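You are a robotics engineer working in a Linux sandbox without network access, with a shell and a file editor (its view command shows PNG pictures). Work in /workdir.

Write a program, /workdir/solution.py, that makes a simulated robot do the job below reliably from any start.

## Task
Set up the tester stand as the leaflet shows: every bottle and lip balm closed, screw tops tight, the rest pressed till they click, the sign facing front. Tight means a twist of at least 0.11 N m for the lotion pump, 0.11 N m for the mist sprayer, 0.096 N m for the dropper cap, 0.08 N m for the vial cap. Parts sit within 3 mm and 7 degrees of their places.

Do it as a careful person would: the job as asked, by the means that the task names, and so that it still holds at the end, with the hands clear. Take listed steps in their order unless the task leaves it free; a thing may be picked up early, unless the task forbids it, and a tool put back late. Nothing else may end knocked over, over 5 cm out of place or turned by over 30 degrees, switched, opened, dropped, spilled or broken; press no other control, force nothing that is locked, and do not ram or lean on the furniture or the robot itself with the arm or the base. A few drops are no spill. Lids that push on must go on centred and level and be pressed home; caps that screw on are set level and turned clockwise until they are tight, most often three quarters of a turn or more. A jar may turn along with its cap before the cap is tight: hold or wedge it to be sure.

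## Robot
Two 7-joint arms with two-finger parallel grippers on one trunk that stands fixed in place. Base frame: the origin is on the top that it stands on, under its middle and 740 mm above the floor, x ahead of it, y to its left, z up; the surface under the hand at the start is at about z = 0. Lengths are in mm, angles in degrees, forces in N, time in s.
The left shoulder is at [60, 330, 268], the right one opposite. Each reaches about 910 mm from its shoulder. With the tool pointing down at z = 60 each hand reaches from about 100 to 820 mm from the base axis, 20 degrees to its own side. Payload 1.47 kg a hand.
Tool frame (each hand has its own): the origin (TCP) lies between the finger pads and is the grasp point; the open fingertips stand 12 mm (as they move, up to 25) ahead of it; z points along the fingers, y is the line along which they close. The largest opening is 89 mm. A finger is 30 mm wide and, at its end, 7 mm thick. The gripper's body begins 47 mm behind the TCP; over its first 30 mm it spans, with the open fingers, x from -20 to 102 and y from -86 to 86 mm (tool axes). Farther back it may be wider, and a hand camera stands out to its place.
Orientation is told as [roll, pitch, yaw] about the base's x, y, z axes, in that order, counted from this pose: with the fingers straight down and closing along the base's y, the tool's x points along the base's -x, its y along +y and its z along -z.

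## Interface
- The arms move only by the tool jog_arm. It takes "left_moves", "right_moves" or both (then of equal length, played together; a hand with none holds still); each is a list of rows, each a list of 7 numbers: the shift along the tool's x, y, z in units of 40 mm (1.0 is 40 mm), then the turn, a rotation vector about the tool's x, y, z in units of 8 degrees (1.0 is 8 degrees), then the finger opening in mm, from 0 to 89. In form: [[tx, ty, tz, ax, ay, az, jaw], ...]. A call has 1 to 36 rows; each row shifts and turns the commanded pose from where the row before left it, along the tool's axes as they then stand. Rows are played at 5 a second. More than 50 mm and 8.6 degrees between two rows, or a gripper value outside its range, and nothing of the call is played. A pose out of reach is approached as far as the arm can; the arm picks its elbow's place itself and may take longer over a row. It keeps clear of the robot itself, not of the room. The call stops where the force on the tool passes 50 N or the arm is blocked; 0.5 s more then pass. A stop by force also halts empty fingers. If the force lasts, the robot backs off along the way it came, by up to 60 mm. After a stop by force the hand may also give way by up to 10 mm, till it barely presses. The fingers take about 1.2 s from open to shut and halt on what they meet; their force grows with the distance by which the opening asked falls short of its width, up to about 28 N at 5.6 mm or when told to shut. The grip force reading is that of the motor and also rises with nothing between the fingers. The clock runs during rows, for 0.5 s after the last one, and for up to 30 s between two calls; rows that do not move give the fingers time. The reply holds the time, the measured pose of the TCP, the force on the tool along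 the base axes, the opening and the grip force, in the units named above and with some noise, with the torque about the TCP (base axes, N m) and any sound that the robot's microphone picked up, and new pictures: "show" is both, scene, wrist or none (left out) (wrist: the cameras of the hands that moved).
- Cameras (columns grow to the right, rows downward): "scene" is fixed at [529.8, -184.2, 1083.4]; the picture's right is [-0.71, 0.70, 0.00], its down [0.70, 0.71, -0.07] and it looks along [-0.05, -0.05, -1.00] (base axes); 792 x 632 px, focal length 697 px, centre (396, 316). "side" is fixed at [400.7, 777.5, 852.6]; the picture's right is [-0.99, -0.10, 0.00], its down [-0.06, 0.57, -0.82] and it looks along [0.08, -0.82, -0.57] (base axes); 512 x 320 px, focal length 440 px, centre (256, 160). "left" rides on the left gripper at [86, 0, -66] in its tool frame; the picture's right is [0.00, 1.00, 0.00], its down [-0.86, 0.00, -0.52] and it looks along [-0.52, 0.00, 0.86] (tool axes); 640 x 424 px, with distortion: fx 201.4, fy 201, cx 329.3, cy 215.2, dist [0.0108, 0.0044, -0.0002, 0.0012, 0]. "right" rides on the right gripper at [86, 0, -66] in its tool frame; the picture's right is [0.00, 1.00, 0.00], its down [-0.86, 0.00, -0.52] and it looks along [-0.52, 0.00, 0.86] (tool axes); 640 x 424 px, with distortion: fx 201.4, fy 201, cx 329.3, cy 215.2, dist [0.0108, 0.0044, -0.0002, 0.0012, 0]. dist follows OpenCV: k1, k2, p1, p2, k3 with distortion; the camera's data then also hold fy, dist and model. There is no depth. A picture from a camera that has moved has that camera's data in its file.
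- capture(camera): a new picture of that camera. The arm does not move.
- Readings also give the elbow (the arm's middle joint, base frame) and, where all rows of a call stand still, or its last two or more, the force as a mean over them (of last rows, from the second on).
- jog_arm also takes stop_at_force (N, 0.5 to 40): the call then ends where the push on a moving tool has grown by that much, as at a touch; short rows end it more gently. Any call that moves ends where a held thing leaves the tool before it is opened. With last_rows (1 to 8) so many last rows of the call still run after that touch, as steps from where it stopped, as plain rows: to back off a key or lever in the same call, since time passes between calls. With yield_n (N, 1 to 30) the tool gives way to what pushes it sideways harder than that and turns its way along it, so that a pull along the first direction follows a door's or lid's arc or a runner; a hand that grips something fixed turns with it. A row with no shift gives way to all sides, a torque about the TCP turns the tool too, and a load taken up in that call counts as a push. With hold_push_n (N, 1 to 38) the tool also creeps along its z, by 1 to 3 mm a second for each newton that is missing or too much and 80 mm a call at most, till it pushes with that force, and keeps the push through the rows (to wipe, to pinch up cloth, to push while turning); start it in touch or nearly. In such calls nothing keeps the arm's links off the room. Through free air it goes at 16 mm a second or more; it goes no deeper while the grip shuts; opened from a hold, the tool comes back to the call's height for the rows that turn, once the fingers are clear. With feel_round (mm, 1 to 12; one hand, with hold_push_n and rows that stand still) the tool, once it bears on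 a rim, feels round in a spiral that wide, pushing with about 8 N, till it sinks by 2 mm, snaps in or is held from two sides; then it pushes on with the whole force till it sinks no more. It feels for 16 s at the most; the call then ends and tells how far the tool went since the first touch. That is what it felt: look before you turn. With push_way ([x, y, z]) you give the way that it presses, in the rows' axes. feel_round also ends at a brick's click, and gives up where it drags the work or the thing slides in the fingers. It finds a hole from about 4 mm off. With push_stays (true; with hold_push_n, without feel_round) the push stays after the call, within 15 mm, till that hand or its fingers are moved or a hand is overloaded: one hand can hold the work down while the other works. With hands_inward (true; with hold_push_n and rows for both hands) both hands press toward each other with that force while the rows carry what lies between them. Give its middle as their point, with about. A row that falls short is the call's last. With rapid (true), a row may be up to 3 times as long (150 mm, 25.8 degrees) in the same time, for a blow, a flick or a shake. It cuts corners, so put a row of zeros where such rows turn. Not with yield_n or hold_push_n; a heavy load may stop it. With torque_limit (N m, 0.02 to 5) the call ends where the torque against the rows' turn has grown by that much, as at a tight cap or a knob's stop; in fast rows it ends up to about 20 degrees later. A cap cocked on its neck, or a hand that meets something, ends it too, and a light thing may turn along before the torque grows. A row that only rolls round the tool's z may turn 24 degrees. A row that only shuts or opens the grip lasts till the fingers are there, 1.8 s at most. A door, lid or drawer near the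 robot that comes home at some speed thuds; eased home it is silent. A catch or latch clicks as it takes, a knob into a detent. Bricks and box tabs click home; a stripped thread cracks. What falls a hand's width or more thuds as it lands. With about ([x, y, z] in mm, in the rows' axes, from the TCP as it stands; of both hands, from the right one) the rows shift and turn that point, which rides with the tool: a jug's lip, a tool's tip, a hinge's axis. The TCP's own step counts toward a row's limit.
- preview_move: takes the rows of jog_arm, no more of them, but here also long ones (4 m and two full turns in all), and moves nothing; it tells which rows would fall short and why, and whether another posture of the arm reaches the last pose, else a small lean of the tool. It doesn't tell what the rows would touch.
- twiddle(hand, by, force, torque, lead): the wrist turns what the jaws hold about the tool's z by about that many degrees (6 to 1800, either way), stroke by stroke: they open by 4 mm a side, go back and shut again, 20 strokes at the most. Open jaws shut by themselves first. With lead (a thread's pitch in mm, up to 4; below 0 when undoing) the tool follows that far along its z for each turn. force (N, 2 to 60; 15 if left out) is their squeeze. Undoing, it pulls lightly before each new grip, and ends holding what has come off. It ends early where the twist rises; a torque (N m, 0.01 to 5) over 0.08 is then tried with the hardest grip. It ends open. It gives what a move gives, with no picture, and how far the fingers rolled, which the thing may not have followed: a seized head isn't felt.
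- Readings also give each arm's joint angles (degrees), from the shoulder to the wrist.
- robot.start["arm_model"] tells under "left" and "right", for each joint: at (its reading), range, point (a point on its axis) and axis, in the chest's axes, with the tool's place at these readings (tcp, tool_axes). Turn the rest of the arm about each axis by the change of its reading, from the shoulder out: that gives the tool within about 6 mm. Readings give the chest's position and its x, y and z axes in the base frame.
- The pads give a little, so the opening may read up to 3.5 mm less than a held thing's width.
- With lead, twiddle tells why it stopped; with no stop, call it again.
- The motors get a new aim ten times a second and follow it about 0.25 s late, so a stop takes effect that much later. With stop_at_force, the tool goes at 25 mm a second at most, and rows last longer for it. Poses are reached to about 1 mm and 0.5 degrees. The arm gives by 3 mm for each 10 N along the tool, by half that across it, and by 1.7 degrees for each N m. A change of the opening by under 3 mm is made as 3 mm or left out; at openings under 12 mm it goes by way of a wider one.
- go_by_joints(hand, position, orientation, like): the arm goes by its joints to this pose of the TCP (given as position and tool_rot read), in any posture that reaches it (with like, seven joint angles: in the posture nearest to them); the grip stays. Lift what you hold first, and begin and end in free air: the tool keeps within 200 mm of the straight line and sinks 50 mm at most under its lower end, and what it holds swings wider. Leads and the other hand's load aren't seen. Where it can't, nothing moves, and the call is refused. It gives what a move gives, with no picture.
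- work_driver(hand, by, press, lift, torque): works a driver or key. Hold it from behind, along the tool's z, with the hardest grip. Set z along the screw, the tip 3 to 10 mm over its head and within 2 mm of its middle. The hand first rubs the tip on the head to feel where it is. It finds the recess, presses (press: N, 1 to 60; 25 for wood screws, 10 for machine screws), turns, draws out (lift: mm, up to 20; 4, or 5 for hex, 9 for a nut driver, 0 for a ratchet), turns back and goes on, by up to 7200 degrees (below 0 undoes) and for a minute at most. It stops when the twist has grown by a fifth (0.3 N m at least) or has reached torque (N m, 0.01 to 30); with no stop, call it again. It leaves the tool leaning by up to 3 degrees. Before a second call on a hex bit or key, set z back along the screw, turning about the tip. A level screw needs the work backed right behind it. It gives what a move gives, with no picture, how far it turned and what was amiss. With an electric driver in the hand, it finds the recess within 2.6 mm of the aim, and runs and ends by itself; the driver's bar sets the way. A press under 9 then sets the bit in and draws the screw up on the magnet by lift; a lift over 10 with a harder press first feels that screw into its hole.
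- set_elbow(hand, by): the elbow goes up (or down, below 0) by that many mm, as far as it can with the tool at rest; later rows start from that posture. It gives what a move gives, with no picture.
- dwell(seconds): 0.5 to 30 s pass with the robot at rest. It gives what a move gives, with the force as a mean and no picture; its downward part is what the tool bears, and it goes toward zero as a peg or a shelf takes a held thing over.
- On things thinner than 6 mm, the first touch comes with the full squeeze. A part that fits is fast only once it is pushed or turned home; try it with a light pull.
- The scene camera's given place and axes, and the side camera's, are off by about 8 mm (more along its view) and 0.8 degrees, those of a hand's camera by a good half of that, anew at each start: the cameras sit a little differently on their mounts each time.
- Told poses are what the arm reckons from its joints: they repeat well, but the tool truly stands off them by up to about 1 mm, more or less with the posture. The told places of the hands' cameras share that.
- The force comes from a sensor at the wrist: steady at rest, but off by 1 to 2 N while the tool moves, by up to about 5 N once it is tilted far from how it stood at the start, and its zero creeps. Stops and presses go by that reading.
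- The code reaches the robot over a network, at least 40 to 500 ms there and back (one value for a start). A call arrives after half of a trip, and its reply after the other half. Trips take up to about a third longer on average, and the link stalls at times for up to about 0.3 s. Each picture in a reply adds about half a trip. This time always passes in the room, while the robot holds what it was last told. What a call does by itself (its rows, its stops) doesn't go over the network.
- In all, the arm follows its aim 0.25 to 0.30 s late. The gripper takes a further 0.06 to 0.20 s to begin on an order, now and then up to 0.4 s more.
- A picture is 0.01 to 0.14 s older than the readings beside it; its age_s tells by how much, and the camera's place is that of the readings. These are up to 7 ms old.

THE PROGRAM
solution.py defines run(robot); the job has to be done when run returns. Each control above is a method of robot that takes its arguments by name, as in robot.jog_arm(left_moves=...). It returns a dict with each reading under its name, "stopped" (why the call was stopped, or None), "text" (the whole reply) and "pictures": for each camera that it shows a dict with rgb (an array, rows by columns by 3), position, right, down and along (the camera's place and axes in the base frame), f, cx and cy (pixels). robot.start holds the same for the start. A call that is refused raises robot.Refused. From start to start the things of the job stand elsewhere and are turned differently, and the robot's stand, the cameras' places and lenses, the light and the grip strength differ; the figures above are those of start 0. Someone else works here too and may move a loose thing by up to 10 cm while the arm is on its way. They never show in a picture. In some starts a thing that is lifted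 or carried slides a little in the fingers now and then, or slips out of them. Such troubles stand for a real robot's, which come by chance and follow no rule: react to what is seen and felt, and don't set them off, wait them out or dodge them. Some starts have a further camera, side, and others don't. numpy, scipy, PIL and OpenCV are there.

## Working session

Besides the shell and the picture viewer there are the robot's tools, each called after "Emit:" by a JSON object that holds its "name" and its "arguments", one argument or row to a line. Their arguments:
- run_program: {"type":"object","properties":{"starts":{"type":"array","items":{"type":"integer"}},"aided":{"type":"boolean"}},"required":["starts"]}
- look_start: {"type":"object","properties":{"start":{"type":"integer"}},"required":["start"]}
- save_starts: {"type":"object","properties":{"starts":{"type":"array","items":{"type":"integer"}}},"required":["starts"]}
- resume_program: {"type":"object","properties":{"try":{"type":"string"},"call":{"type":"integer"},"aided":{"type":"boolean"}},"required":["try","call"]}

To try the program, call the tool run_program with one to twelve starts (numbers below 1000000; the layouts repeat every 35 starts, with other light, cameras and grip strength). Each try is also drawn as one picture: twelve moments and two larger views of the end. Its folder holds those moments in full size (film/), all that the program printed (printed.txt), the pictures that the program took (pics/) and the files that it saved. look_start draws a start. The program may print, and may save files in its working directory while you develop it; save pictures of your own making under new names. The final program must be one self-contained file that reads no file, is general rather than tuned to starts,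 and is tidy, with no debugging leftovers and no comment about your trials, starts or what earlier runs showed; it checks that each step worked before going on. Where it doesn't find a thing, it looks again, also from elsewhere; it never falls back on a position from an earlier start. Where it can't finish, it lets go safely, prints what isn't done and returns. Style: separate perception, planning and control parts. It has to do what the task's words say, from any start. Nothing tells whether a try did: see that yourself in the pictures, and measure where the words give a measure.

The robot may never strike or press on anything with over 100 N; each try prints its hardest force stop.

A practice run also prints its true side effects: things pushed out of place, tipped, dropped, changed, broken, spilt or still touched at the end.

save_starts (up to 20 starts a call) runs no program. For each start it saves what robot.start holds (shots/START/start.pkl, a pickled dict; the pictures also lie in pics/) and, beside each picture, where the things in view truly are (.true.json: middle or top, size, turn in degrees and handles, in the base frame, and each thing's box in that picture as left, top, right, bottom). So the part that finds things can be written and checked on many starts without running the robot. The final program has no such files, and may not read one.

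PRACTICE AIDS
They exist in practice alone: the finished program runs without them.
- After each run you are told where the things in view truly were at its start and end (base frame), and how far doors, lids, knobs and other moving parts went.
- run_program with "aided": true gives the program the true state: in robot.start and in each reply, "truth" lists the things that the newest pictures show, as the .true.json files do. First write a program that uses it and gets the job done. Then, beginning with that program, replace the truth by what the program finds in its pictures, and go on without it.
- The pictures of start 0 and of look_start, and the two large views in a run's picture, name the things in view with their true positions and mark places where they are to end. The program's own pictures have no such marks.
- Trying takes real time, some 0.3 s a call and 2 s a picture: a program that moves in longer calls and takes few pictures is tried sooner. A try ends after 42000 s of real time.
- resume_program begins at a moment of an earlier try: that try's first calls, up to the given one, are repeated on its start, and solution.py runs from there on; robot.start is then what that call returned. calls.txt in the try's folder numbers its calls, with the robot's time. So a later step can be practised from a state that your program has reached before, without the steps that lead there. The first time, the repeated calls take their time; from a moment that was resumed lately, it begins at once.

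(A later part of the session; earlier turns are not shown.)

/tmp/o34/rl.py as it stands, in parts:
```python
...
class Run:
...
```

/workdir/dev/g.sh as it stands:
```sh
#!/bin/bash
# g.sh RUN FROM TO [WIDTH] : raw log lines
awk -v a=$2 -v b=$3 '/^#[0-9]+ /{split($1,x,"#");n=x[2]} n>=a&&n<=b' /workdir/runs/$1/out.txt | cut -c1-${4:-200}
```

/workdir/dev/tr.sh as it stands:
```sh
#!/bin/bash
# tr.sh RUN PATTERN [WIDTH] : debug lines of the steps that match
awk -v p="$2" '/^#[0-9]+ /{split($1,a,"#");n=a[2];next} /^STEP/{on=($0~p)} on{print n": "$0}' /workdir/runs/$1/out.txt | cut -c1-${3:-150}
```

```bash
cd /workdir/dev; for f in ../runs/03[0-5]_start*/out.txt; do if grep -q "^TIP.*stopped" $f; then echo "== $f"; grep -B5 -A4 "^TIP.*stopped" $f | grep -v "^HOLD\|^WAYUP\|pic right" | sed 's/stopped in row \([0-9]*\).*got/STOP\1/' | cut -c1-150 | head -42; fi; done | head -130
```

```text
== ../runs/034_start29/out.txt
STAND 0.82 [-0.  -0.  -0.7]
#1733 2751s R jog2  p[472.8,-377.0,169.7] r[-1,-4,135] F[0.6,-0.3,-0.6] M[0.050,0.090,0.020] w4.0 g26 
#1734 2754s R jog12 {'stop_at_force': 4.0} p[473.4,-375.5,164.6] r[-1,-4,135] F[0.4,-0.4,-0.4] M[0.020,0.090,0.010] w4.0 g25 STOP10 touch
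TIP 0.0 -85.0 STOP10 [[-79.2, -1.9, 17.0], [90.5, -1.8, 27.3]]
#1735 2754s R jog1  p[472.2,-375.3,184.5] r[-1,-4,135] F[0.5,-0.3,-0.9] M[0.050,0.100,0.010] w4.0 g26 
#1736 2755s R jog1  p[473.6,-375.7,170.9] r[-1,-4,135] F[0.6,-0.1,-0.6] M[0.010,0.110,0.020] w4.0 g26 
#1737 2758s R jog13 {'stop_at_force': 4.0} p[473.8,-375.2,164.0] r[-0,-4,135] F[1.0,-0.3,-0.3] M[-0.020,0.090,0.020] w4.0 g26 STOP10 touch
TIP -1.5 -85.0 STOP10 [[-79.9, -1.1, 16.8], [89.9, -1.3, 26.3]]
#1738 2759s R jog1  p[473.6,-375.5,183.9] r[-0,-4,135] F[0.8,-0.2,-0.7] M[0.030,0.130,0.010] w4.0 g26 
#1739 2760s R jog1  p[471.0,-377.0,170.8] r[-0,-4,135] F[0.8,0.1,-0.6] M[-0.010,0.130,0.020] w4.0 g26 
#1740 2763s R jog13 {'stop_at_force': 4.0} p[472.2,-378.0,158.3] r[-0,-4,135] F[1.2,0.3,-0.8] M[0.040,0.100,0.030] w4.0 g26 
#1741 2765s R jog6  p[477.3,-383.7,156.6] r[-0,-5,135] F[-1.4,3.3,0.8] M[0.280,0.230,0.020] w4.0 g26 
== ../runs/034_start30/out.txt
STAND 0.81 [ 0.2 -0.6 -0.2]
#1073 1659s R jog2  p[475.9,-374.5,170.4] r[-0,-4,135] F[-0.1,-0.5,-0.4] M[0.110,-0.050,0.020] w4.1 g26 
#1074 1662s R jog12 {'stop_at_force': 4.0} p[475.1,-376.1,156.9] r[-0,-4,135] F[0.1,-0.7,-0.9] M[0.110,0.000,0.020] w4.1 g25 
#1075 1664s R jog7  p[480.6,-381.0,157.4] r[0,-4,135] F[-1.6,1.8,-1.0] M[0.340,0.150,0.010] w4.1 g26 
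#1076 1667s R jog10 {'stop_at_force': 5.0} p[475.4,-375.7,146.5] r[0,-0,135] F[-2.2,2.3,-0.2] M[0.300,0.160,0.050] w4.1 g26 STOP10 touch
TIP 0.0 85.0 STOP10 [[-85.5, 0.7, 3.1], [84.5, 0.5, 4.3]]
#1077 1668s R jog1  p[477.6,-377.6,166.5] r[0,1,135] F[0.3,-0.2,-0.7] M[0.030,0.000,0.020] w4.1 g26 
#1078 1669s R jog1  p[475.7,-374.1,170.8] r[0,0,135] F[-0.1,-1.1,-1.0] M[0.190,-0.060,0.030] w4.1 g26 
#1079 1672s R jog13 {'stop_at_force': 4.0} p[474.7,-373.6,157.3] r[0,-0,135] F[-0.7,-1.1,-1.1] M[0.010,0.080,-0.020] w4.1 g26 
#1080 1674s R jog8  p[479.9,-376.6,157.0] r[0,-2,135] F[-8.5,5.1,2.6] M[0.470,0.670,-0.130] w4.1 g25 
== ../runs/035_start26/out.txt
STAND 0.78 [ 0.6  0.3 -0.2]
#1149 1770s R jog2  p[474.6,-374.6,171.0] r[-0,-3,135] F[0.5,0.2,-1.1] M[-0.010,0.120,-0.050] w4.0 g26 
#1150 1773s R jog12 {'stop_at_force': 4.0} p[474.4,-376.0,160.0] r[-0,-3,135] F[0.5,0.0,-0.9] M[0.030,0.120,-0.050] w4.0 g26 
#1151 1775s R jog7  p[479.4,-381.9,157.3] r[-1,-4,135] F[-0.9,1.7,-0.9] M[0.160,0.380,-0.060] w4.0 g26 
#1152 1778s R jog9 {'stop_at_force': 5.0} p[476.3,-376.9,149.9] r[-0,-1,135] F[-2.5,2.4,-0.7] M[0.230,0.440,-0.060] w4.0 g25 STOP9 touch
TIP 0.0 85.0 STOP9 [[-86.2, -0.5, 4.4], [83.8, -0.5, 8.0]]
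#1153 1778s R jog1  p[477.0,-378.5,169.9] r[-1,1,135] F[0.7,0.0,-0.9] M[0.020,0.150,-0.050] w4.0 g26 
#1154 1779s R jog1  p[474.7,-373.1,170.8] r[-0,1,135] F[0.5,0.1,-1.1] M[0.000,0.120,-0.060] w4.0 g26 
#1155 1782s R jog12 {'stop_at_force': 4.0} p[473.9,-373.8,159.6] r[-1,0,135] F[0.8,0.1,-0.7] M[0.020,0.170,-0.060] w4.0 g26 
#1156 1784s R jog7  p[478.1,-376.4,161.5] r[-0,-1,135] F[-13.0,12.1,14.3] M[0.430,0.720,-0.150] w4.0 g26 
== ../runs/035_start31/out.txt
STAND 0.84 [0.7 0.7 0.2]
#1036 1649s R jog2  p[444.8,-339.0,171.7] r[0,-4,135] F[-0.4,-0.1,0.4] M[0.020,-0.050,-0.030] w4.0 g25 
#1037 1652s R jog13 {'stop_at_force': 4.0} p[443.7,-338.8,156.5] r[1,-4,134] F[0.3,0.2,0.6] M[0.060,-0.070,0.030] w4.0 g26 
#1038 1654s R jog7  p[449.5,-345.6,157.7] r[0,-4,135] F[-1.8,2.4,1.3] M[0.200,0.100,0.030] w4.0 g26 
#1039 1657s R jog10 {'stop_at_force': 5.0} p[444.7,-339.3,147.5] r[0,-0,135] F[-1.5,0.8,0.1] M[0.210,0.100,0.000] w4.0 g26 STOP10 touch
TIP 0.0 85.0 STOP10 [[-86.6, -0.7, 3.9], [83.4, -0.3, 4.4]]
#1040 1658s R jog1  p[445.7,-339.5,167.1] r[0,1,135] F[0.1,-0.3,0.5] M[0.060,0.030,0.000] w4.0 g26 
#1041 1659s R jog1  p[444.1,-337.0,170.7] r[0,0,135] F[-0.2,0.1,0.1] M[0.000,0.010,-0.010] w4.0 g26 
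#1042 1662s R jog12 {'stop_at_force': 4.0} p[443.7,-338.2,157.2] r[0,0,135] F[-0.3,-0.4,0.5] M[0.030,0.020,0.020] w4.0 g26 
#1043 1664s R jog7  p[448.3,-341.5,157.8] r[1,-2,135] F[-7.6,5.9,3.4] M[0.510,0.600,-0.040] w4.0 g25 
--
STAND 0.86 [ 0.1 -0.2  0. ]
#1073 1707s R jog2  p[445.8,-340.3,171.5] r[0,-4,135] F[-0.2,-0.2,0.2] M[0.030,0.000,-0.020] w4.0 g26 
#1074 1710s R jog13 {'stop_at_force': 4.0} p[443.6,-338.8,158.7] r[1,-4,135] F[0.0,-0.2,0.7] M[0.060,-0.030,0.000] w4.0 g26 
#1075 1712s R jog8  p[450.2,-346.1,158.1] r[1,-5,135] F[-2.4,2.4,1.2] M[0.260,0.190,-0.020] w4.0 g25 
#1076 1715s R jog10 {'stop_at_force': 5.0} p[444.7,-340.3,147.9] r[0,-0,135] F[-1.7,2.2,0.3] M[0.270,0.240,0.020] w4.0 g27 STOP10 touch
TIP 0.0 85.0 STOP10 [[-85.8, -0.3, 3.5], [84.2, 0.7, 4.7]]
#1077 1716s R jog1  p[446.7,-341.8,167.2] r[0,1,134] F[0.0,-0.1,0.3] M[0.030,0.030,-0.010] w4.0 g26 
#1078 1717s R jog1  p[444.5,-337.5,171.6] r[0,0,135] F[0.0,-0.1,0.5] M[0.030,0.020,0.000] w4.0 g26 
#1079 1720s R jog13 {'stop_at_force': 4.0} p[444.6,-338.2,158.6] r[0,0,134] F[-0.3,0.0,0.8] M[-0.030,0.040,0.010] w4.0 g26 
#1080 1722s R jog7  p[449.0,-341.6,158.2] r[1,-2,135] F[-7.5,6.5,3.5] M[0.440,0.630,-0.050] w4.0 g26 
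== ../runs/035_start8/out.txt
STAND 0.82 [ 0.2 -0.1 -0.2]
#1030 1584s R jog2  p[474.8,-374.1,171.1] r[0,-4,135] F[-0.2,-0.5,-0.4] M[0.080,-0.080,0.010] w4.0 g26 
#1031 1587s R jog13 {'stop_at_force': 4.0} p[475.6,-375.6,158.8] r[0,-4,135] F[0.0,-0.5,-0.4] M[0.080,-0.080,0.020] w4.0 g26 
#1032 1590s R jog7  p[481.7,-381.1,156.9] r[1,-4,135] F[-1.9,3.1,0.1] M[0.410,0.090,0.000] w4.0 g26 
#1033 1592s R jog10 {'stop_at_force': 5.0} p[477.3,-376.6,148.5] r[1,-1,135] F[0.4,0.0,-0.6] M[0.110,-0.050,-0.020] w4.0 g26 STOP10 touch
TIP 0.0 85.0 STOP10 [[-85.8, -0.2, 3.8], [84.1, -0.0, 7.2]]
#1034 1593s R jog1  p[477.0,-376.8,169.1] r[1,-1,135] F[-0.1,-0.5,-0.6] M[0.080,-0.050,0.020] w4.0 g25 
#1035 1594s R jog1  p[476.5,-374.0,170.6] r[1,0,135] F[-0.1,-0.5,-0.5] M[0.070,-0.050,0.010] w4.0 g25 
#1036 1597s R jog12 {'stop_at_force': 4.0} p[475.3,-374.3,157.9] r[0,1,135] F[-0.1,-0.4,-0.4] M[0.050,-0.060,0.010] w4.0 g26 
#1037 1599s R jog7  p[479.5,-377.2,156.5] r[1,-1,135] F[-6.0,5.4,1.4] M[0.590,0.500,-0.010] w4.0 g26 
```

```bash
cd /workdir/dev; ls ../runs/035_start31/pics | sed -n '1,3p;$p'; cat rl.py crop.py | head -70
```

```text
000_left.json
000_left.png
000_right.json
999_right.png
"""Development only: views of a full run, with the log."""
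from harness import *
from i_job import *
from mont import mont
from ds import draw,arms
def toolof(r,h='right'): return make_pose(Rotation.from_euler("xyz",r[h+'_tool_rot'],degrees=True).as_matrix()@tool_axes(180.,0.),r[h+'_position'])
class Run:
    def __init__(s,run,keep=None):
        import glob
        s.dir=sorted(glob.glob(f'/workdir/runs/{run}*'))[0];s.lens={c:np.zeros(10) for c in('left','right','scene','side')};s.P={}
        fh=open(s.dir+'/pics.pkl','rb');files=sorted(glob.glob(s.dir+'/pics/*.png'),key=lambda x:int(x.split('/')[-1].split('_')[0]));by={};s.states={}
        for x in files: by.setdefault(x.split('_')[-1][:-4],[]).append(x)
        while True:
            try: e=pickle.load(fh)
            except EOFError: break
            if e[0]=='pic' and by.get(e[2]):
                _,n,c,p,r=e;p.update(n=n,name=c,reading=r,file=by[c].pop(0))
                if n: s.P[n]=p
            if e[0]=='state': s.states[e[1]]=e[2]
        s.log=open(s.dir+'/out.txt').read().split('\n');s.ns=sorted(s.P)
    def view(s,n):
        p=dict(s.P[n]);p['rgb']=cv2.imread(p['file'])[:,:,::-1].copy();r=p['reading'];sc=Screens();name=p['name']
        for h,a in arms.items():
            sc+=arm_screens(a,np.array(r[h+'_joint angles']),h!=name)
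            if h==name: sc+=hand_screens(toolof(r,h),r[h+'_grip_width'])
        v=View(p,s.lens[name],sc,toolof(r,name) if name in arms else None,r[name+'_grip_width'] if name in arms else 0);v.n=n;v.name=name;v.reading=r
        if name in arms: v.tool=toolof(r,name);v.width=r[name+'_grip_width']
        return v
    def before(s,word,count=1):
        """[(log line, picture numbers just before it)]"""
        out=[];pics=[]
        for l in s.log:
            m=re.match(r'#(\d+) pic',l)
            if m: pics.append(int(m.group(1)))
            elif l.startswith(word): out.append((l,pics[-count:]))
        return out
    def state(s,n):
        st=s.states[max(k for k in s.states if k<=n)];w=World(**pickle.loads(pickle.dumps(st['world'])))
        for h in arms: s.lens[h][:]=st['hands'][h]['lens']
        return w,st['hands']
def seen_outline(v,k,pose,sp=1.5):
    p,_=part_outline(k,pose,v.eye,sp);return carry(pose,p)
def show(ims,cols,scale=1): mont(ims,cols,'/workdir/pics/m.png',scale)
from rl import *
def crop(R,n,name,pose=None,half=40,S=4,dots=True):
    w,h=R.state(n);v=R.view(n);k=KINDS[name];im=v_rgb=cv2.imread(R.P[n]['file'])
    if pose is None: pose=w.parts[name] if name in w.parts else v.tool@h[v.name]['hold']
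    q=v.project(seen_outline(v,k,pose,2));c=v.project(carry(pose,UP*k.middle)[None])[0].astype(int);x0,y0=np.clip(c-half,0,[640-2*half,424-2*half])
    im=cv2.resize(im[y0:y0+2*half,x0:x0+2*half],None,fx=S,fy=S,interpolation=cv2.INTER_CUBIC)
    if dots:
        for p in q: cv2.circle(im,tuple(((p-[x0,y0]+.5)*S-.5).round().astype(int)),1,(0,255,0),-1)
    cv2.putText(im,str(n),(3,14),0,0.5,(0,0,255),1);return im
def save(ims,cols):
    ims=ims+[0*ims[0]]*(-len(ims)%cols);cv2.imwrite('/workdir/pics/m.png',np.vstack([np.hstack(ims[i:i+cols]) for i in range(0,len(ims),cols)]))
if __name__=='__main__':
    import sys
    R=Run(sys.argv[1]);a,b=int(sys.argv[3]),int(sys.argv[4]);half=int(sys.argv[5]) if len(sys.argv)>5 else 40
    save([crop(R,n,sys.argv[2],half=half,S=150/half*0.9) for n in R.ns if a<=n<=b],6)
```

```bash
cd /workdir/dev; python - <<'E'
from rl import *
R=Run('035_start31')
ns=[n for n in R.ns if 1012<=n<=1092]
print(ns)
ims=[cv2.imread(R.P[n]['file']) for n in (ns[0],ns[1],[n for n in ns if n>1049][0],[n for n in ns if n>1086][0])]
cv2.imwrite('/workdir/pics/m.png',np.vstack([np.hstack(ims[:2]),np.hstack(ims[2:])]))
E
```

```text
[1016, 1019, 1022, 1024, 1029, 1031, 1033, 1035, 1046, 1053, 1056, 1059, 1061, 1066, 1068, 1070, 1072, 1083, 1089, 1092]
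```

View /workdir/pics/m.png

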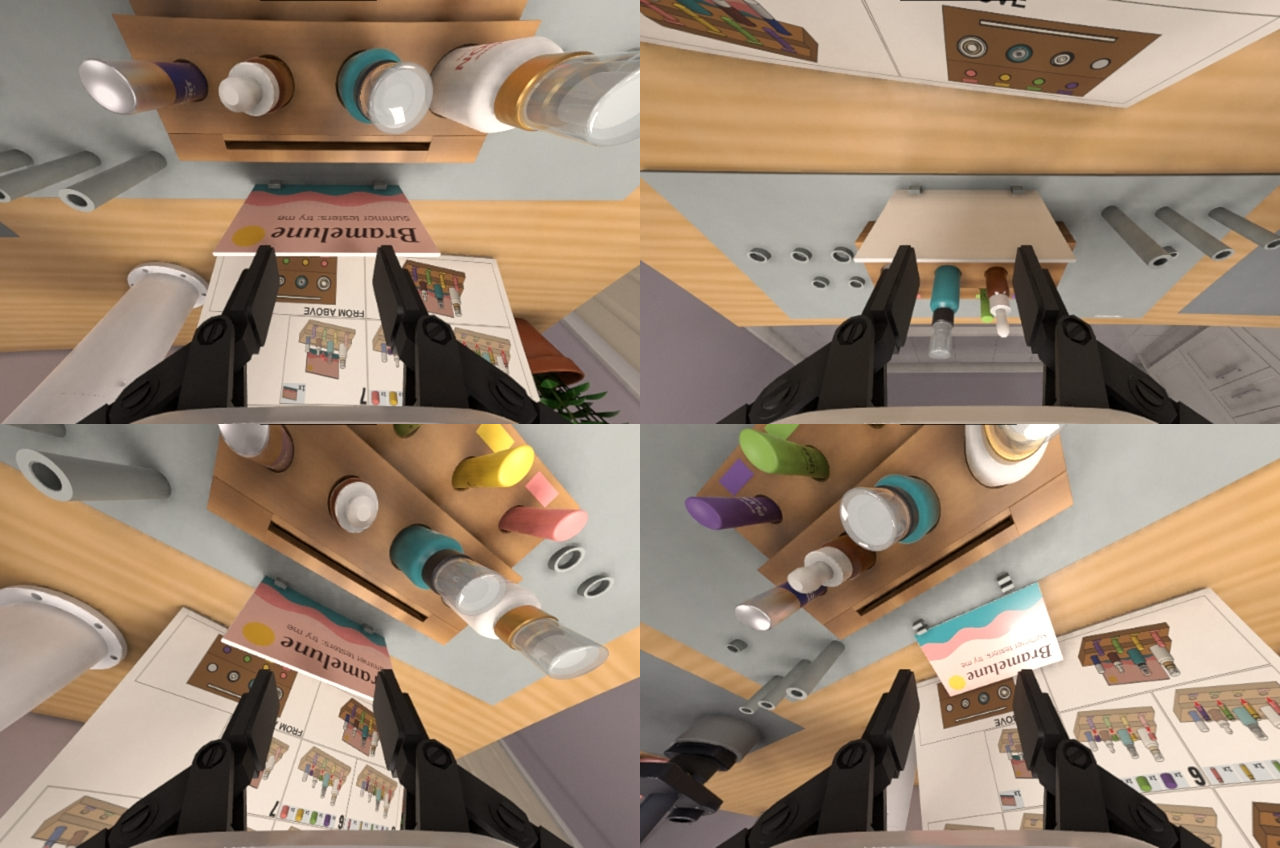

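```bash
cd /workdir/dev; n=$(awk '/^#[0-9]+ /{split($1,a,"#");n=a[2]} /passed its limit/{print n; exit}' ../runs/035_start26/out.txt); echo $n; ./g.sh 035_start26 $((n-22)) $((n+12)) 210
```

```text
963
#941 pic right
#942 1495s R go_by_j dq0 q[6,48,44,103,-22,99,-160]  p[306.1,-101.2,45.4] r[0,55,45] F[0.6,-0.2,-0.7] M[-0.010,0.140,-0.130] w55.6 g0 
#943 pic right
#944 1497s R go_by_j dq1 q[7,58,61,106,-44,109,-160]  p[280.3,-86.9,45.0] r[-0,55,75] F[0.6,-0.2,-0.5] M[-0.020,0.090,-0.130] w55.6 g0 
#945 pic right
LOCATE yellow cap set() [310.7  40.9  18.7] [ 0.9 -0.5 -0. ] h-48 t0
PLAN yellow cap 7.2 right span17 [14.5 -0.  28.2] (-105, -15, 35, 3.0) (-115, -15, 35, 1.2)
#946 1500s R jog1  p[280.4,-87.0,45.0] r[-0,55,75] F[0.5,-0.4,-0.4] M[0.010,0.080,-0.130] w34.8 g0 
#947 1503s R go_by_j dq2 q[-29,48,84,126,-38,90,-71]  p[278.8,-102.4,100.1] r[-32,7,-28] F[0.8,0.0,-0.9] M[-0.040,0.190,-0.100] w34.8 g0 
#948 1505s R go_by_j dq0 q[-64,42,109,146,-34,73,20]  p[265.8,-135.8,122.7] r[-6,-16,-126] F[0.5,-0.4,-0.7] M[0.060,0.130,-0.080] w34.8 g0 
#949 1507s R go_by_j dq0 q[-73,40,114,150,-32,69,40]  p[260.8,-144.9,118.4] r[-0,-15,-150] F[0.7,0.0,-0.5] M[0.010,0.150,-0.060] w34.8 g0 
#950 pic right
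SIGHT yellow cap 0.98 0.97 n64 d0.48 [0.3 0.  0. ]
#951 1508s R jog2  p[262.3,-145.2,67.6] r[0,-15,-150] F[0.6,-0.3,-0.6] M[0.050,0.150,-0.060] w34.8 g0 
#952 pic right
SIGHT yellow cap 0.94 0.94 n84 d0.46 [-0.   0.3 -0.2]
#953 1510s R jog5 {'stop_at_force': 4.0} p[260.5,-144.6,50.6] r[0,-15,-150] F[0.7,-0.1,-0.7] M[0.020,0.150,-0.060] w34.8 g0 
#954 1511s R jog3 {'stop_at_force': 4.0} p[261.8,-144.8,39.2] r[-0,-15,-150] F[1.1,-0.2,-0.1] M[0.040,0.200,-0.070] w34.8 g0 
#955 1512s R jog1  p[261.8,-144.8,39.1] r[-0,-15,-150] F[0.9,0.1,-0.4] M[-0.010,0.180,-0.050] w17.6 g28 
#956 1514s R jog3  p[262.2,-144.5,118.5] r[-0,-15,-150] F[1.1,0.1,-0.6] M[-0.010,0.190,-0.060] w17.6 g27 
#957 pic right
HOLD 0.95 n61 d0.62 [ 0.4 -0.2  0.2] 0.1
#958 1516s R go_by_j dq3 q[-53,38,75,100,-35,87,10]  p[537.8,-287.8,189.2] r[-1,-14,-158] F[0.8,-0.5,-0.7] M[0.100,0.170,-0.060] w17.6 g28 
#959 1517s R go_by_j dq2 q[-50,40,71,94,-37,90,7]  p[561.5,-324.6,196.1] r[-0,-15,-160] F[0.7,0.0,-0.6] M[-0.010,0.150,-0.050] w17.6 g28 
#960 pic right
HOLD 0.99 n74 d0.36 [-0.  -0.3 -0.3] 0.1
#961 1520s R jog2  p[528.4,-337.9,175.1] r[-0,-14,-160] F[1.0,-0.1,-0.5] M[0.030,0.190,-0.060] w17.6 g28 
#962 pic right
#963 1521s R jog2  p[553.7,-326.7,165.0] r[2,-16,-161] F[-0.3,-0.3,4.7] M[-0.080,0.310,-0.100] w17.6 g28 STOP2 the force on the tool passed its limit at 59 N (the readings are from after the stop)
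Trouble: the right hand did not get where it was sent (stopped in row 2 (right hand): the force on the tool passed its limit at 59 N (the readings are from after the stop); the commanded pose is now the measure
#964 1522s R jog2  p[553.5,-327.4,196.1] r[2,-16,-160] F[0.7,-0.2,-0.8] M[0.030,0.170,-0.080] w17.6 g28 
#965 1525s R go_by_j dq1 q[-26,45,37,83,-40,61,-85]  p[704.8,-352.9,101.5] r[1,-9,-74] F[1.0,0.0,-0.5] M[0.000,0.170,-0.070] w17.6 g28 
#966 1526s R go_by_j dq1 q[-20,47,30,80,-42,54,-107]  p[738.6,-360.3,87.7] r[0,-15,-50] F[0.9,0.0,-0.6] M[0.010,0.150,-0.070] w17.6 g28 
#967 pic right
HOLD 0.99 n76 d0.36 [ 0.1 -0.2  0.4] 0.1
#968 1529s R jog9 {'stop_at_force': 4.0} p[738.1,-359.5,47.3] r[0,-14,-50] F[0.6,0.1,-0.6] M[-0.020,0.110,-0.050] w17.6 g28 
#969 1532s R jog16 {'stop_at_force': 3.0} p[738.4,-359.6,39.2] r[0,-14,-50] F[1.1,0.0,0.2] M[0.010,0.160,-0.060] w17.6 g28 STOP15 touch
#970 1533s R jog1  p[738.2,-359.6,39.2] r[0,-15,-50] F[0.9,-0.2,-0.3] M[0.030,0.160,-0.050] w34.4 g0 
#971 1534s R jog2  p[738.5,-359.4,87.9] r[0,-14,-50] F[0.9,-0.1,-0.8] M[0.010,0.170,-0.060] w34.8 g0 
STEP yellow cap
#972 1536s R jog1  p[738.7,-359.2,88.2] r[0,-15,-50] F[1.0,-0.2,-0.5] M[0.030,0.170,-0.060] w55.6 g0 
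#973 1539s R go_by_j dq1 q[-14,50,20,71,-22,61,-18]  p[732.5,-366.5,77.1] r[4,-0,-153] F[0.8,0.1,-0.4] M[0.000,0.150,-0.040] w55.6 g0 
#974 1541s R go_by_j dq2 q[-9,53,11,62,-4,68,59]  p[732.2,-351.9,79.4] r[-0,-5,120] F[0.6,-0.7,-0.5] M[0.110,0.130,-0.030] w55.6 g0 
#975 pic right
```

```bash
cd /workdir/dev; ./tr.sh 035_start29 "wide cover" 170; ./tr.sh 035_start23 "green cap|slim" 170;  ./tr.sh 035_start34 "sprayer" 170 | head -30
```

```text
477: STEP wide cover
486: LOCATE wide cover set() [375.2  68.7  12.1] [ 0.2  0.8 -0.2] h-44 t90
486: PLAN wide cover 18.1 right span25 [-18.    0.   21.9] (-179, 0, 43, 8.6) (-45, 90, 43, 6.1)
494: SIGHT wide cover 0.73 0.74 n90 d0.47 [-0.2  0.4 -0. ]
496: SIGHT wide cover 0.66 0.67 n104 d0.47 [ 0.2 -0.3 -0.1]
501: HOLD 0.80 n80 d0.74 [-0.2 -0.   0.2] 0.7
506: HOLD 0.86 n74 d0.56 [-5.8  0.   0. ] 0.4
510: HOLD 0.88 n150 d0.40 [-0.  -0.2  0. ] 0.0
510: WAYUP -0.12838602
510: Trouble: the wide cover is held upside down.
515: HOLD 0.80 n70 d0.59 [0.2 0.1 3.2] 8.0
519: STEP wide cover
526: LOCATE wide cover set() [-175.5 -132.6   20.3] [ 0.6 -8.1  3.8] h-37 t90
526: PLAN wide cover 7.0 right span25 [-20.9  -0.   20.1] (-172, -5, 43, 2.8) (-245, 85, 43, 2.0)
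531: SIGHT wide cover 0.47 0.46 n95 d0.52 [-0.4 -0.3  0. ]
531: AGAIN 0.64 [ 1.7  4.9 -0.1] 11
533: SIGHT wide cover 0.55 0.53 n108 d0.49 [ 0.3 -0.2 -0.1]
538: HOLD 0.76 n74 d0.74 [-0.1  0.   0.3] 0.4
541: HOLD 0.95 n76 d0.58 [ 0.4 -0.3  0. ] 2.1
545: HOLD 0.91 n151 d0.45 [-0.1  0.  -0. ] 0.1
545: WAYUP -0.27076697
545: Trouble: the wide cover is held upside down.
549: HOLD 0.83 n69 d0.59 [ 0.5 -0.3  4. ] 2.0
551: STEP wide cover
558: LOCATE wide cover set() [-168.3 -128.9   20.3] [ -8.   -5.3 -45. ] h-101 t90
566: LOCATE wide cover {'wide cover'} [-168.3 -128.9   20.3] [0. 0. 0.] h-101 t90
580: LOCATE wide cover {'wide cover'} [-170.7 -130.7   20.3] [0. 0. 0.] h81 t90
589: LOCATE wide cover {'wide cover'} [-170.2 -138.3   65.3] [0. 0. 0.] h90 t92
589: Trouble: the wide cover is not to be found.
589: STEP wide cover
604: LOCATE wide cover {'wide cover'} [-170.5 -129.8   20.4] [0. 0. 0.] h85 t90
618: LOCATE wide cover {'wide cover'} [-176.  -134.8   20.3] [0. 0. 0.] h85 t90
634: LOCATE wide cover set() [-173.  -132.1   20.5] [ 3.3 -0.   0.2] h84 t90
634: PLAN wide cover 4.4 right span25 [-20.8   0.   22.7] (-51, -10, 43, 1.0) (-45, 80, 43, 1.2)
637: SIGHT wide cover 0.54 0.56 n100 d0.55 [ 0.3  0.4 -0. ]
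639: SIGHT wide cover 0.54 0.51 n109 d0.53 [ 0.1 -0.1 -0. ]
639: AGAIN 0.51 [ 0.1 -0.1 -0. ] 1
644: HOLD 0.59 n79 d0.74 [-0.2  0.1 -0.2] 1.1
647: HOLD 0.82 n79 d0.51 [-1. -0.  0.] 0.1
651: HOLD 0.84 n153 d0.49 [ 0.1  0.1 -0.1] 0.2
651: WAYUP 0.47026443
651: SEATED lotion pump 0.67 n149 d0.43 [ 0.7 -0.3  0. ] [-93.4  17.6  43.2]
654: INSERT wide cover gap 4.7 foot 132.9 [-0.1 -0.3]
657: SEATED wide cover 0.76 n168 d0.44 [0.6 0.7 0.1] [-93.3  16.7 128.5]
662: SEATED wide cover 0.58 n163 d0.48 [0.1 0.2 0. ] [-93.2  16.4 128.5]
670: PRESS wide cover first 0.6 last -0.5 top 154.6 1
507: STEP slim cover
516: LOCATE slim cover set() [301.2 163.1  11. ] [ 0.3  0.4 -0.6] h-14 t90
518: PLAN slim cover 21.7 right span22 [-18.   0.  22.] (-149, 0, 40, 14.0) (-245, 90, 40, 4.2)
524: SIGHT slim cover 0.84 0.86 n91 d0.47 [-0.3 -0.  -0.1]
526: SIGHT slim cover 0.80 0.77 n104 d0.47 [ 0.1  0.1 -0.1]
531: HOLD 0.71 n68 d0.74 [-0.2  0.2 -0.2] 0.4
544: HOLD 0.91 n65 d0.56 [-3.2  0.2  0.3] 0.2
548: HOLD 0.84 n135 d0.41 [-0.1  0.   0.1] 0.1
548: WAYUP -0.29275012
548: Trouble: the slim cover is held upside down.
553: HOLD 0.85 n66 d0.56 [-0.1  0.2  0.6] 1.3
557: STEP slim cover
566: LOCATE slim cover set() [-202.3   95.4   19. ] [3.5 0.3 2.1] h180 t90
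566: PLAN slim cover 4.6 right span22 [-21.    0.   17.5] (45, 0, 40, 0.5) (-245, 90, 40, 1.9)
569: SIGHT slim cover 0.90 0.89 n93 d0.48 [-0.3  0.2 -0.1]
571: SIGHT slim cover 0.89 0.87 n105 d0.48 [-0.2  0.3 -0.2]
576: HOLD 0.64 n70 d0.74 [-0.4  0.1 -0.6] 0.1
580: HOLD 0.91 n69 d0.42 [-0.2 -0.1 -0. ] 0.1
584: HOLD 0.90 n140 d0.41 [-0.2 -0.  -0. ] 0.1
584: WAYUP 0.711447
584: SEATED mist sprayer 0.70 n287 d0.43 [ 0.8 -0.7  0. ] [-24.8  16.3  44. ]
587: INSERT slim cover gap 0.5 foot 118.2 [-0.5  0.2]
590: SEATED slim cover 0.74 n186 d0.45 [-0.4 -0.1  0.1] [-24.6  16.7 119.1]
595: SEATED slim cover 0.70 n159 d0.48 [-0.6  0.6 -0.1] [-23.7  16.7 119. ]
603: PRESS slim cover first 0.9 last -0.4 top 144.2 1
896: STEP green cap
905: LOCATE green cap set() [386.  111.8   7.4] [ 0.5 -0.  -0.1] h-56 t180
905: PLAN green cap 51.0 right span17 [-3.3 -0.  16.8] (-145, -30, 29, 29.1) (-180, 35, 35, 1.1)
911: SIGHT green cap 0.74 0.67 n110 d0.65 [ 0.5  0.  -0.1]
913: SIGHT green cap 0.75 0.69 n107 d0.58 [-0.4 -0.  -0. ]
915: Trouble: the fingers did not get down to the green cap (stopped in row 2 (right hand): the force on the tool changed by as much as was asked; the commanded pose now 
916: STEP green cap
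924: LOCATE green cap set() [385.2 111.4   7.4] [ 0.8 -0.3  0.1] h-148 t180
934: LOCATE purple cap set() [400.6 120.9   9.8] [0.4 0.4 0.2] h149 t0
934: PLAN purple cap 12.7 right span17 [15.9  0.  26.8] (-145, -35, 35, 5.7) (-205, -35, 35, 0.4)
940: SIGHT purple cap 0.76 0.76 n59 d0.79 [ 0.4  0.  -0. ]
942: SIGHT purple cap 0.74 0.80 n61 d0.74 [-0.3 -0.1  0. ]
947: HOLD 0.80 n60 d0.63 [-0.  -0.4  0.3] 0.3
949: HOLD 0.69 n61 d0.33 [-0.1  0.1 -0. ] 0.0
964: LOCATE green cap set() [385.9 110.9   7.4] [-0.1  0.9  0.1] h2 t180
964: PLAN green cap 21.7 right span17 [-2.3  0.  15.8] (-235, 60, 35, 0.5) (-309, -4, 35, 4.1)
967: SIGHT green cap 0.59 0.58 n79 d0.41 [ 0.2 -0.9  0. ]
969: SIGHT green cap 0.55 0.53 n89 d0.40 [0.2 0.  0. ]
969: AGAIN 0.53 [0.2 0.  0. ] 0
974: HOLD 0.82 n94 d0.60 [-0.2  0.1 -0.2] 0.3
978: HOLD 0.79 n97 d0.85 [ 0.8  0.2 -0. ] 0.1
991: LOCATE green cap set() [217.5  16.4  16.8] [-5.3 -3.2 -1.7] h1 t90
991: PLAN green cap 10.9 right span17 [-18.5   0.   21.3] (-134, -5, 35, 0.3) (-245, 85, 35, 6.2)
994: SIGHT green cap 0.76 0.76 n70 d0.54 [ 0.1 -0.7 -0. ]
996: SIGHT green cap 0.71 0.79 n80 d0.53 [ 0.1  0.4 -0. ]
1001: HOLD 0.98 n54 d0.74 [-0.1  0.1 -0. ] 0.3
1006: HOLD 0.98 n52 d0.48 [ 0.  -0.3 -0. ] 0.1
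1010: HOLD 0.97 n104 d0.47 [-0.2  0.1 -0. ] 0.2
1010: WAYUP -0.3323846
1010: SEATED green tube 0.66 n136 d0.41 [-0.2 -0.1  0.1] [ 30.  -43.6  15.8]
1013: INSERT green cap gap 0.6 foot 63.5 [-0.2 -0.4]
1016: SEATED green cap 0.72 n94 d0.45 [-0.1 -0.4  0. ] [ 29.8 -43.2  63.8]
1021: SEATED green cap 0.76 n84 d0.51 [-0.3  0.8  0. ] [ 30.5 -43.6  63.8]
1028: PRESS green cap first 1.1 last 0.1 top 80.0 1
255: STEP mist sprayer
261: LOCATE mist sprayer set() [252.1  90.6  77.6] [ 0.3 -0.2 -0.5] h-120 t0
261: PLAN mist sprayer 4.7 right span24 [38.7 -0.  76.4] (-95, -25, 42, 2.1) (-25, -25, 42, 1.0)
265: SIGHT mist sprayer 0.88 0.88 n137 d0.48 [ 0.7  0.6 -0.1]
267: SIGHT mist sprayer 0.84 0.86 n203 d0.31 [-0.2 -0.4  0.3]
272: HOLD 0.94 n282 d0.49 [-0.5  1.1  0.2] 0.4
273: Trouble: the right arm was stopped on its way (stopped (right hand): the held thing left the tool; the commanded pose is now the measured one).
273: Putting down: the mist sprayer slipped out of the fingers.
273: STEP mist sprayer
286: LOCATE mist sprayer set() [121.1 160.1  12.5] [ 0.4 -0.   0. ] h87 t86
286: PLAN mist sprayer 14.7 right span24 [-60.5  -0.   -7.8] (-48, 29, 42, 4.8) (-45, 25, 42, 0.6)
289: SIGHT mist sprayer 0.86 0.86 n137 d0.40 [-0.3  0.  -0. ]
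291: SIGHT mist sprayer 0.89 0.90 n237 d0.38 [ 0.3 -0.4  0. ]
296: HOLD 0.97 n259 d0.60 [0.1 1.  0.4] 0.3
299: HOLD 0.98 n258 d0.29 [-0.2 -0.3 -0. ] 0.1
311: LOCATE mist sprayer set() [ 171.6 -137.3   20. ] [-1.3  0.4 -0.2] h90 t90
311: PLAN mist sprayer 5.3 right span24 [-72.5  -0.   26.2] (-45, -5, 42, 0.5) (-225, 85, 42, 2.4)
314: SIGHT mist sprayer 0.86 0.86 n208 d0.47 [ 0.3  0.  -0.1]
316: SIGHT mist sprayer 0.87 0.91 n227 d0.44 [-0.1 -0.4 -0. ]
321: HOLD 0.96 n228 d0.64 [-0.3  0.9  0. ] 0.5
326: HOLD 0.87 n218 d0.41 [-0.3 -1.2  0. ] 0.3
330: HOLD 0.96 n446 d0.39 [ 0.4 -0.1  0.1] 0.5
330: WAYUP False
330: SEATED mist bottle 0.97 n77 d0.45 [-0.4  0.2  0. ] [-22.9  17.3  33.7]
333: INSERT mist sprayer gap -1.0 foot 48.1 [ 0.1 -0.5]
336: SEATED mist sprayer 0.73 n85 d0.46 [ 0.3  0.3 -0. ] [-22.9  16.9  49.6]
341: SEATED mist sprayer 0.77 n227 d0.49 [-0.7  0.  -0. ] [-22.4  17.4  49.5]
348: SCREW mist sprayer 180 sunk 1.6 False
356: SCREW mist sprayer 360 sunk 2.4 False
364: SCREW mist sprayer 539 sunk 5.0 False
```

```bash
cd /workdir/dev; sed -n 150,400p src/e_planning.py; grep -n "^96[0-4]\b" ../runs/035_start26/calls.txt | cut -c1-400
```

```text
    def passable(self, arm, joints, opening, load, ends):
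        """Whether arm, hand and load are well clear in all these postures; near the two ends, just clear will do."""
        if not np.isfinite(self.arm_cost(arm, joints)).all():
            return False
        poses = arm.tool(joints)
        tight = poses[~self.roomy(poses, opening, load)]
        near = np.linalg.norm(tight[:, None, :3, 3] - ends, axis=2).min(1) < 50
        return near.all() and np.isfinite(self.hand_cost(tight, opening)).all() and self.clears(tight, load).all()


# ======================================================================================================================
# PLANNING: ways through free air
# ======================================================================================================================

NO_LOAD = np.zeros((0, 3))


def swing_samples(arm, start, end, spacing):
    """Postures along a swing of the joints, so many that the hand moves by about spacing mm between two."""
    marks = arm.balls(np.linspace(start, end, 13))[:, arm.WRIST_BALL:]
    return np.linspace(start, end, int(12 * np.linalg.norm(np.diff(marks, axis=0), axis=2).max() / spacing) + 2)


def legs(arm, start, end, span):
    """Splits a swing of the joints into legs of about span degrees, short enough for the robot to take as they are.

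    The legs end, if they can, where the arm is not near a singular posture, since the robot may refuse to go there.
    """
    path = np.linspace(start, end, 61)
    stride = int(60 * span / max(np.max(np.abs(end - start) * [1, 1, 1, 1, 1, 1, 0.55]), span))
    regular = (np.abs(path[:, 1]) > 6) & (np.abs(path[:, 5]) > 12)
    stops = [0]
    while stops[-1] + stride < 60:
        ahead = stops[-1] + stride + np.array(sorted(range(-stride // 2, stride // 2), key=abs))
        stops.append(next((i for i in ahead if stops[-1] < i < 60 and regular[i]), ahead[0]))
    return [*path[stops[1:]], end]


def route(arm, room, start, end, opening, load=NO_LOAD):
    """Postures to swing through, from start to end, or None where no way is found.

    Trees of free swings are grown from both ends, through postures that stray farther and farther, till they meet.
    """
    ends = arm.tool(np.array([start, end]))[:, :3, 3]

    def passable(joints):
        return room.passable(arm, joints, opening, load, ends)

    cramped = not passable(start[None])

    def free(a, b):
        samples = swing_samples(arm, a, b, 12)
        samples = samples[min(4 if cramped and a is start else 1, len(samples) - 1):]
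        return passable(samples[::-7]) and passable(samples)

    def link(tree, via):
        nearby = sorted(tree[1:], key=lambda path: travel_cost(path[-1], via))[:3]
        return next((path for path in [tree[0], *nearby] if free(path[-1], via)), None)

    def straightened(way):
        if len(way) < 3:
            return way[1:]
        last = next(i for i in range(len(way) - 1, 0, -1) if i == 1 or free(way[0], way[i]))
        return [way[last], *straightened(way[last:])]

    if free(start, end):
        return [end]
    rng, trees = np.random.default_rng(0), ([[start]], [[end]])
    for count, spread in enumerate(np.r_[np.linspace(8, 50, 200), np.full(1000, 30)]):
        a, b = (tree[rng.integers(len(tree)) * (count > 100)][-1] for tree in trees)
        via = a + rng.uniform(0, 1) * (b - a) + rng.normal(0, spread, 7)
        if passable(via[None]):
            first, last = paths = [link(tree, via) for tree in trees]
            if first and last:
                return straightened([*first, via, *last[::-1]])
            for tree, path in zip(trees, paths):
                tree += [[*path, via]] if path else []
    return None


def can_reach(arm, room, start, pose):
    """Whether the arm stays clear of everything, itself included, while the tool goes straight to a pose."""
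    track, kept = arm.follow(start[None], between(arm.tool(start), pose, 6))
    return kept[0] and np.isfinite(room.arm_cost(arm, track[0, 1::2])).all()


def way_up(arm, room, start, opening, load, least):
    """How far the tool should go straight up to be well clear of everything, as far as the arm can follow."""
    pose, rise = arm.tool(start), 0.0
    while rise < least or rise < 300 and not room.roomy(shifted(pose, UP * rise)[None], opening, load)[0]:
        track, kept = arm.follow(start[None], shifted(pose, UP * (rise + 15))[None])
        start = track[0, -1]
        if not kept[0] or arm.slack(start) < 2 or rise >= 30 and np.isinf(room.arm_cost(arm, start[None])[0]):
            break
        rise += 15
    return rise


@dataclass
class Stroke:
    """A working pose, and the pose straight above from which the hand comes down to it."""

    low: np.ndarray
    high: np.ndarray
    joints: np.ndarray                           # the posture at the high pose
    opening: float
    cost: float


def travel_cost(joints, start):
    change = np.abs(joints - start)
    return 0.012 * change[..., :4].max(-1) + 0.006 * change[..., 4:].max(-1)


def stroke_to(arm, room, low, opening, start, load=NO_LOAD, turn_by=0.0):
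    """The best way down to a pose, or None. With turn_by, the tool must also be able to turn that far there."""
    joints = arm.postures(low)
    cost = room.arm_cost(arm, joints) + travel_cost(joints, start) if len(joints) else np.zeros(0)
    best = np.argsort(cost)[:14]
    joints = joints[best[np.isfinite(cost[best])]]
    if not len(joints):
        return None
    points = carry(low, np.vstack([hand_points(opening)[0], load]))
    rises = max(room.top_near(low[:3, 3]) + 22 - points[:, 2].min(), 50) + np.arange(0, 61, 20)
    rise = rises[room.roomy(shifted(low, UP * rises[:, None]), opening, load).argmax()]
    high = shifted(low, UP * rise)
    track, kept = arm.follow(joints, between(low, high, int(rise / 30) + 1))
    tried = np.concatenate([joints[:, None], track], 1)
    if turn_by:
        more, also = arm.follow(joints, low @ upright(np.zeros(3), steps(0, turn_by, 10)[1:]))
        tried, kept = np.concatenate([tried, more], 1), kept & also
    cost = room.arm_cost(arm, tried.reshape(-1, 7)).reshape(len(joints), -1).max(1) + travel_cost(track[:, -1], start)
    cost += sum(10.0 for pose in arm.in_vain if max(apart(pose, low)) < 25) + np.where(kept, 0, np.inf)
    best = cost.argmin()
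    return Stroke(low, high, track[best, -1], opening, cost[best]) if np.isfinite(cost[best]) else None


def plan_view(arm, room, start, opening, points, sight, distance, screens):
    """The best posture from which the hand's camera sees the points, from about that direction and distance."""
    heading, tilt, far = (a.ravel() for a in np.meshgrid(np.arange(0.0, 360, 15), CAMERA_TILT + np.arange(-36, 50, 12),
                                                         distance * np.array([1, 1.12, 1.3, 1.5, 1.8, 2.2])))
    axes = tool_axes(heading, tilt)
    sights = axes @ turn(1, -CAMERA_TILT)[:, 2]
    eyes = points.mean(0) - far[:, None] * sights
    poses = make_pose(axes, eyes - axes @ CAMERA_PLACE)
    costs = 0.08 * angle_between(sights, sight) + 0.035 * (far - distance)
    clear = np.flatnonzero(room.roomy(poses, opening, NO_LOAD))
    best, limit = None, np.inf
    for i in clear[np.argsort(costs[clear])]:
        if costs[i] > limit - 0.7:
            break
        extra = costs[i] + 10 * screens.hide(eyes[i], points).mean()
        joints = arm.postures(poses[i]) if extra < limit - 0.7 else []
        if len(joints):
            cost = room.arm_cost(arm, joints) + travel_cost(joints, start) + extra
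            if cost.min() < limit:
                best, limit = joints[cost.argmin()], cost.min()
    return best


def plan_rest(arm, room, start, places):
    """The best posture with the hand pointing about down at one of the places."""
    poses = [make_pose(tool_axes(heading, 10.0), place) for place in places for heading in np.arange(0.0, 360, 45)]
    joints = np.vstack([np.zeros((0, 7))] + [arm.postures(pose) for pose in poses])
    cost = room.arm_cost(arm, joints) + travel_cost(joints, start)
    return joints[cost.argmin()] if np.isfinite(cost).any() else None


def plan_peeks(arm, room, start, hover, opening, load, points, screens_at):
    """Two poses near hover, the farther one first, from which the hand's camera sees the points past its load."""
    forward, options = unit(hover[:3, 0] * [1, 1, 0]), []
    for height, ahead in ((h, a) for h in (3, 18, 35, 60) for a in (0, -18, 18, -36, 36)):
        pose = shifted(hover, UP * height + forward * ahead)
        if room.fits(pose, opening) and room.clears(pose[None], load)[0]:
            eye = carry(pose, CAMERA_PLACE)
            hidden = screens_at(pose).hide(eye, points).mean()
            options.append((6 * hidden + 0.015 * np.linalg.norm(eye - points.mean(0)), pose, eye - points.mean(0)))
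    pairs = [(a[0] + b[0] + 0.2 * max(20 - angle_between(a[2], b[2]), 0), a[1], b[1])
             for a in options for b in options if np.linalg.norm(a[2]) >= np.linalg.norm(b[2])]
    for _, *poses in sorted(pairs, key=lambda pair: pair[0])[:30]:
        way = np.vstack([between(a, b, 3) for a, b in zip([arm.tool(start), *poses], poses)])
        track, kept = arm.follow(start[None], way)
        if kept[0] and np.isfinite(room.arm_cost(arm, track[0])).all():
            return poses
    return [hover]


# ======================================================================================================================
# PLANNING: grips
# ======================================================================================================================

TILT_RANGE = (-60.0, 100.0)
GAPS = ((9.0, 0.0), (6.0, 0.5), (4.0, 2.0))      # room between each open finger and the part, and its cost
CANTS = (0.0, 12.0, -12.0, 24.0, -24.0)          # by how much the jaws may be out of level, about a lying part's axis


@dataclass
class Transfer:
    """How one hand takes a part and sets it down."""

    hold: np.ndarray                             # the part's pose in the tool frame
    span: float                                  # its width between the fingers
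    pick: Stroke
    place: Stroke
    cost: float


def holding(lean, foot):
    """A part's pose in the tool frame; lean is the tool's tilt while the part is upright."""
    return make_pose(tool_axes(0.0, lean).swapaxes(-1, -2), foot)


@lru_cache(maxsize=None)
def grip_table(kind):
    """All grips on a part's band: lean, the foot's place in the tool frame, and a cost for a short or skewed hold."""
    lean, across, behind = (a.ravel() for a in np.meshgrid(np.arange(-175.0, 181, 5), np.arange(-15.0, 16, 1.5),
                                                           np.arange(-3.0, 30, 1.5)))
    tip, axis = fingertip(kind.width), holding(lean, np.zeros(3))[:, :3, 2]
    foot = np.c_[across, 0 * across, tip - behind] - axis * kind.middle
    levels = steps(*kind.band, 1.0)
    line = foot[:, None] + axis[:, None] * levels[:, None]
    inside = np.minimum(PAD_HALF_WIDTH - np.abs(line[..., 0]), np.minimum(tip - line[..., 2],
                                                                          line[..., 2] - tip + PAD_LENGTH))
    contact = np.clip(inside / 4, 0, 1).sum(1) / min(len(levels), 18)
    cost = 12 * np.clip(1 - contact, 0, 1) ** 1.5 + 0.04 * np.abs(across) + 0.02 * np.abs(behind - 12)
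    stouter = kind.skin(2.0)[kind.skin(2.0)[:, 1] > kind.width / 2 + 0.5]
    x, _, z = carry(holding(lean, foot), stouter[::len(stouter) // 150 + 1]).transpose(2, 0, 1)
    good = (contact > 0.3) & ((np.abs(x) > PAD_HALF_WIDTH + 2) | (z > tip + 2)).all(1)
    return lean[good], foot[good], cost[good]


def ways_to_face(kind, pose):
    """The headings from which level jaws can close on a part, each with how far the part leans that way."""
    slant = angle_between(pose[:3, 2], UP)
    if kind.length:
        return azimuth(pose[:3, 0]) + np.array([0.0, 180.0]), np.zeros(2)
    if slant < 8 or slant > 172:
        return np.arange(0.0, 360, 10), np.full(36, 180.0 * (slant > 90))
    return azimuth(pose[:3, 2]) + np.array([0.0, 180.0]), np.array([slant, -slant])


def tool_at(kind, pose, lean, foot, heading, slant):
    """The tool pose that holds a part, which is at pose, with the given grip."""
    axes = tool_axes(heading, lean - slant)
    middle = kind.middle
    in_tool = foot + holding(lean, foot)[..., :3, 2] * middle
    return make_pose(axes, carry(pose, UP * middle) - (axes @ in_tool[..., None])[..., 0])


def pad_bottom(poses, opening):
960:960 1519.5 s capture
961:961 1520.7 s jog_arm
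962:962 1521.7 s jog_arm
963:963 1524.8 s go_by_joints
964:964 1526.1 s go_by_joints
```

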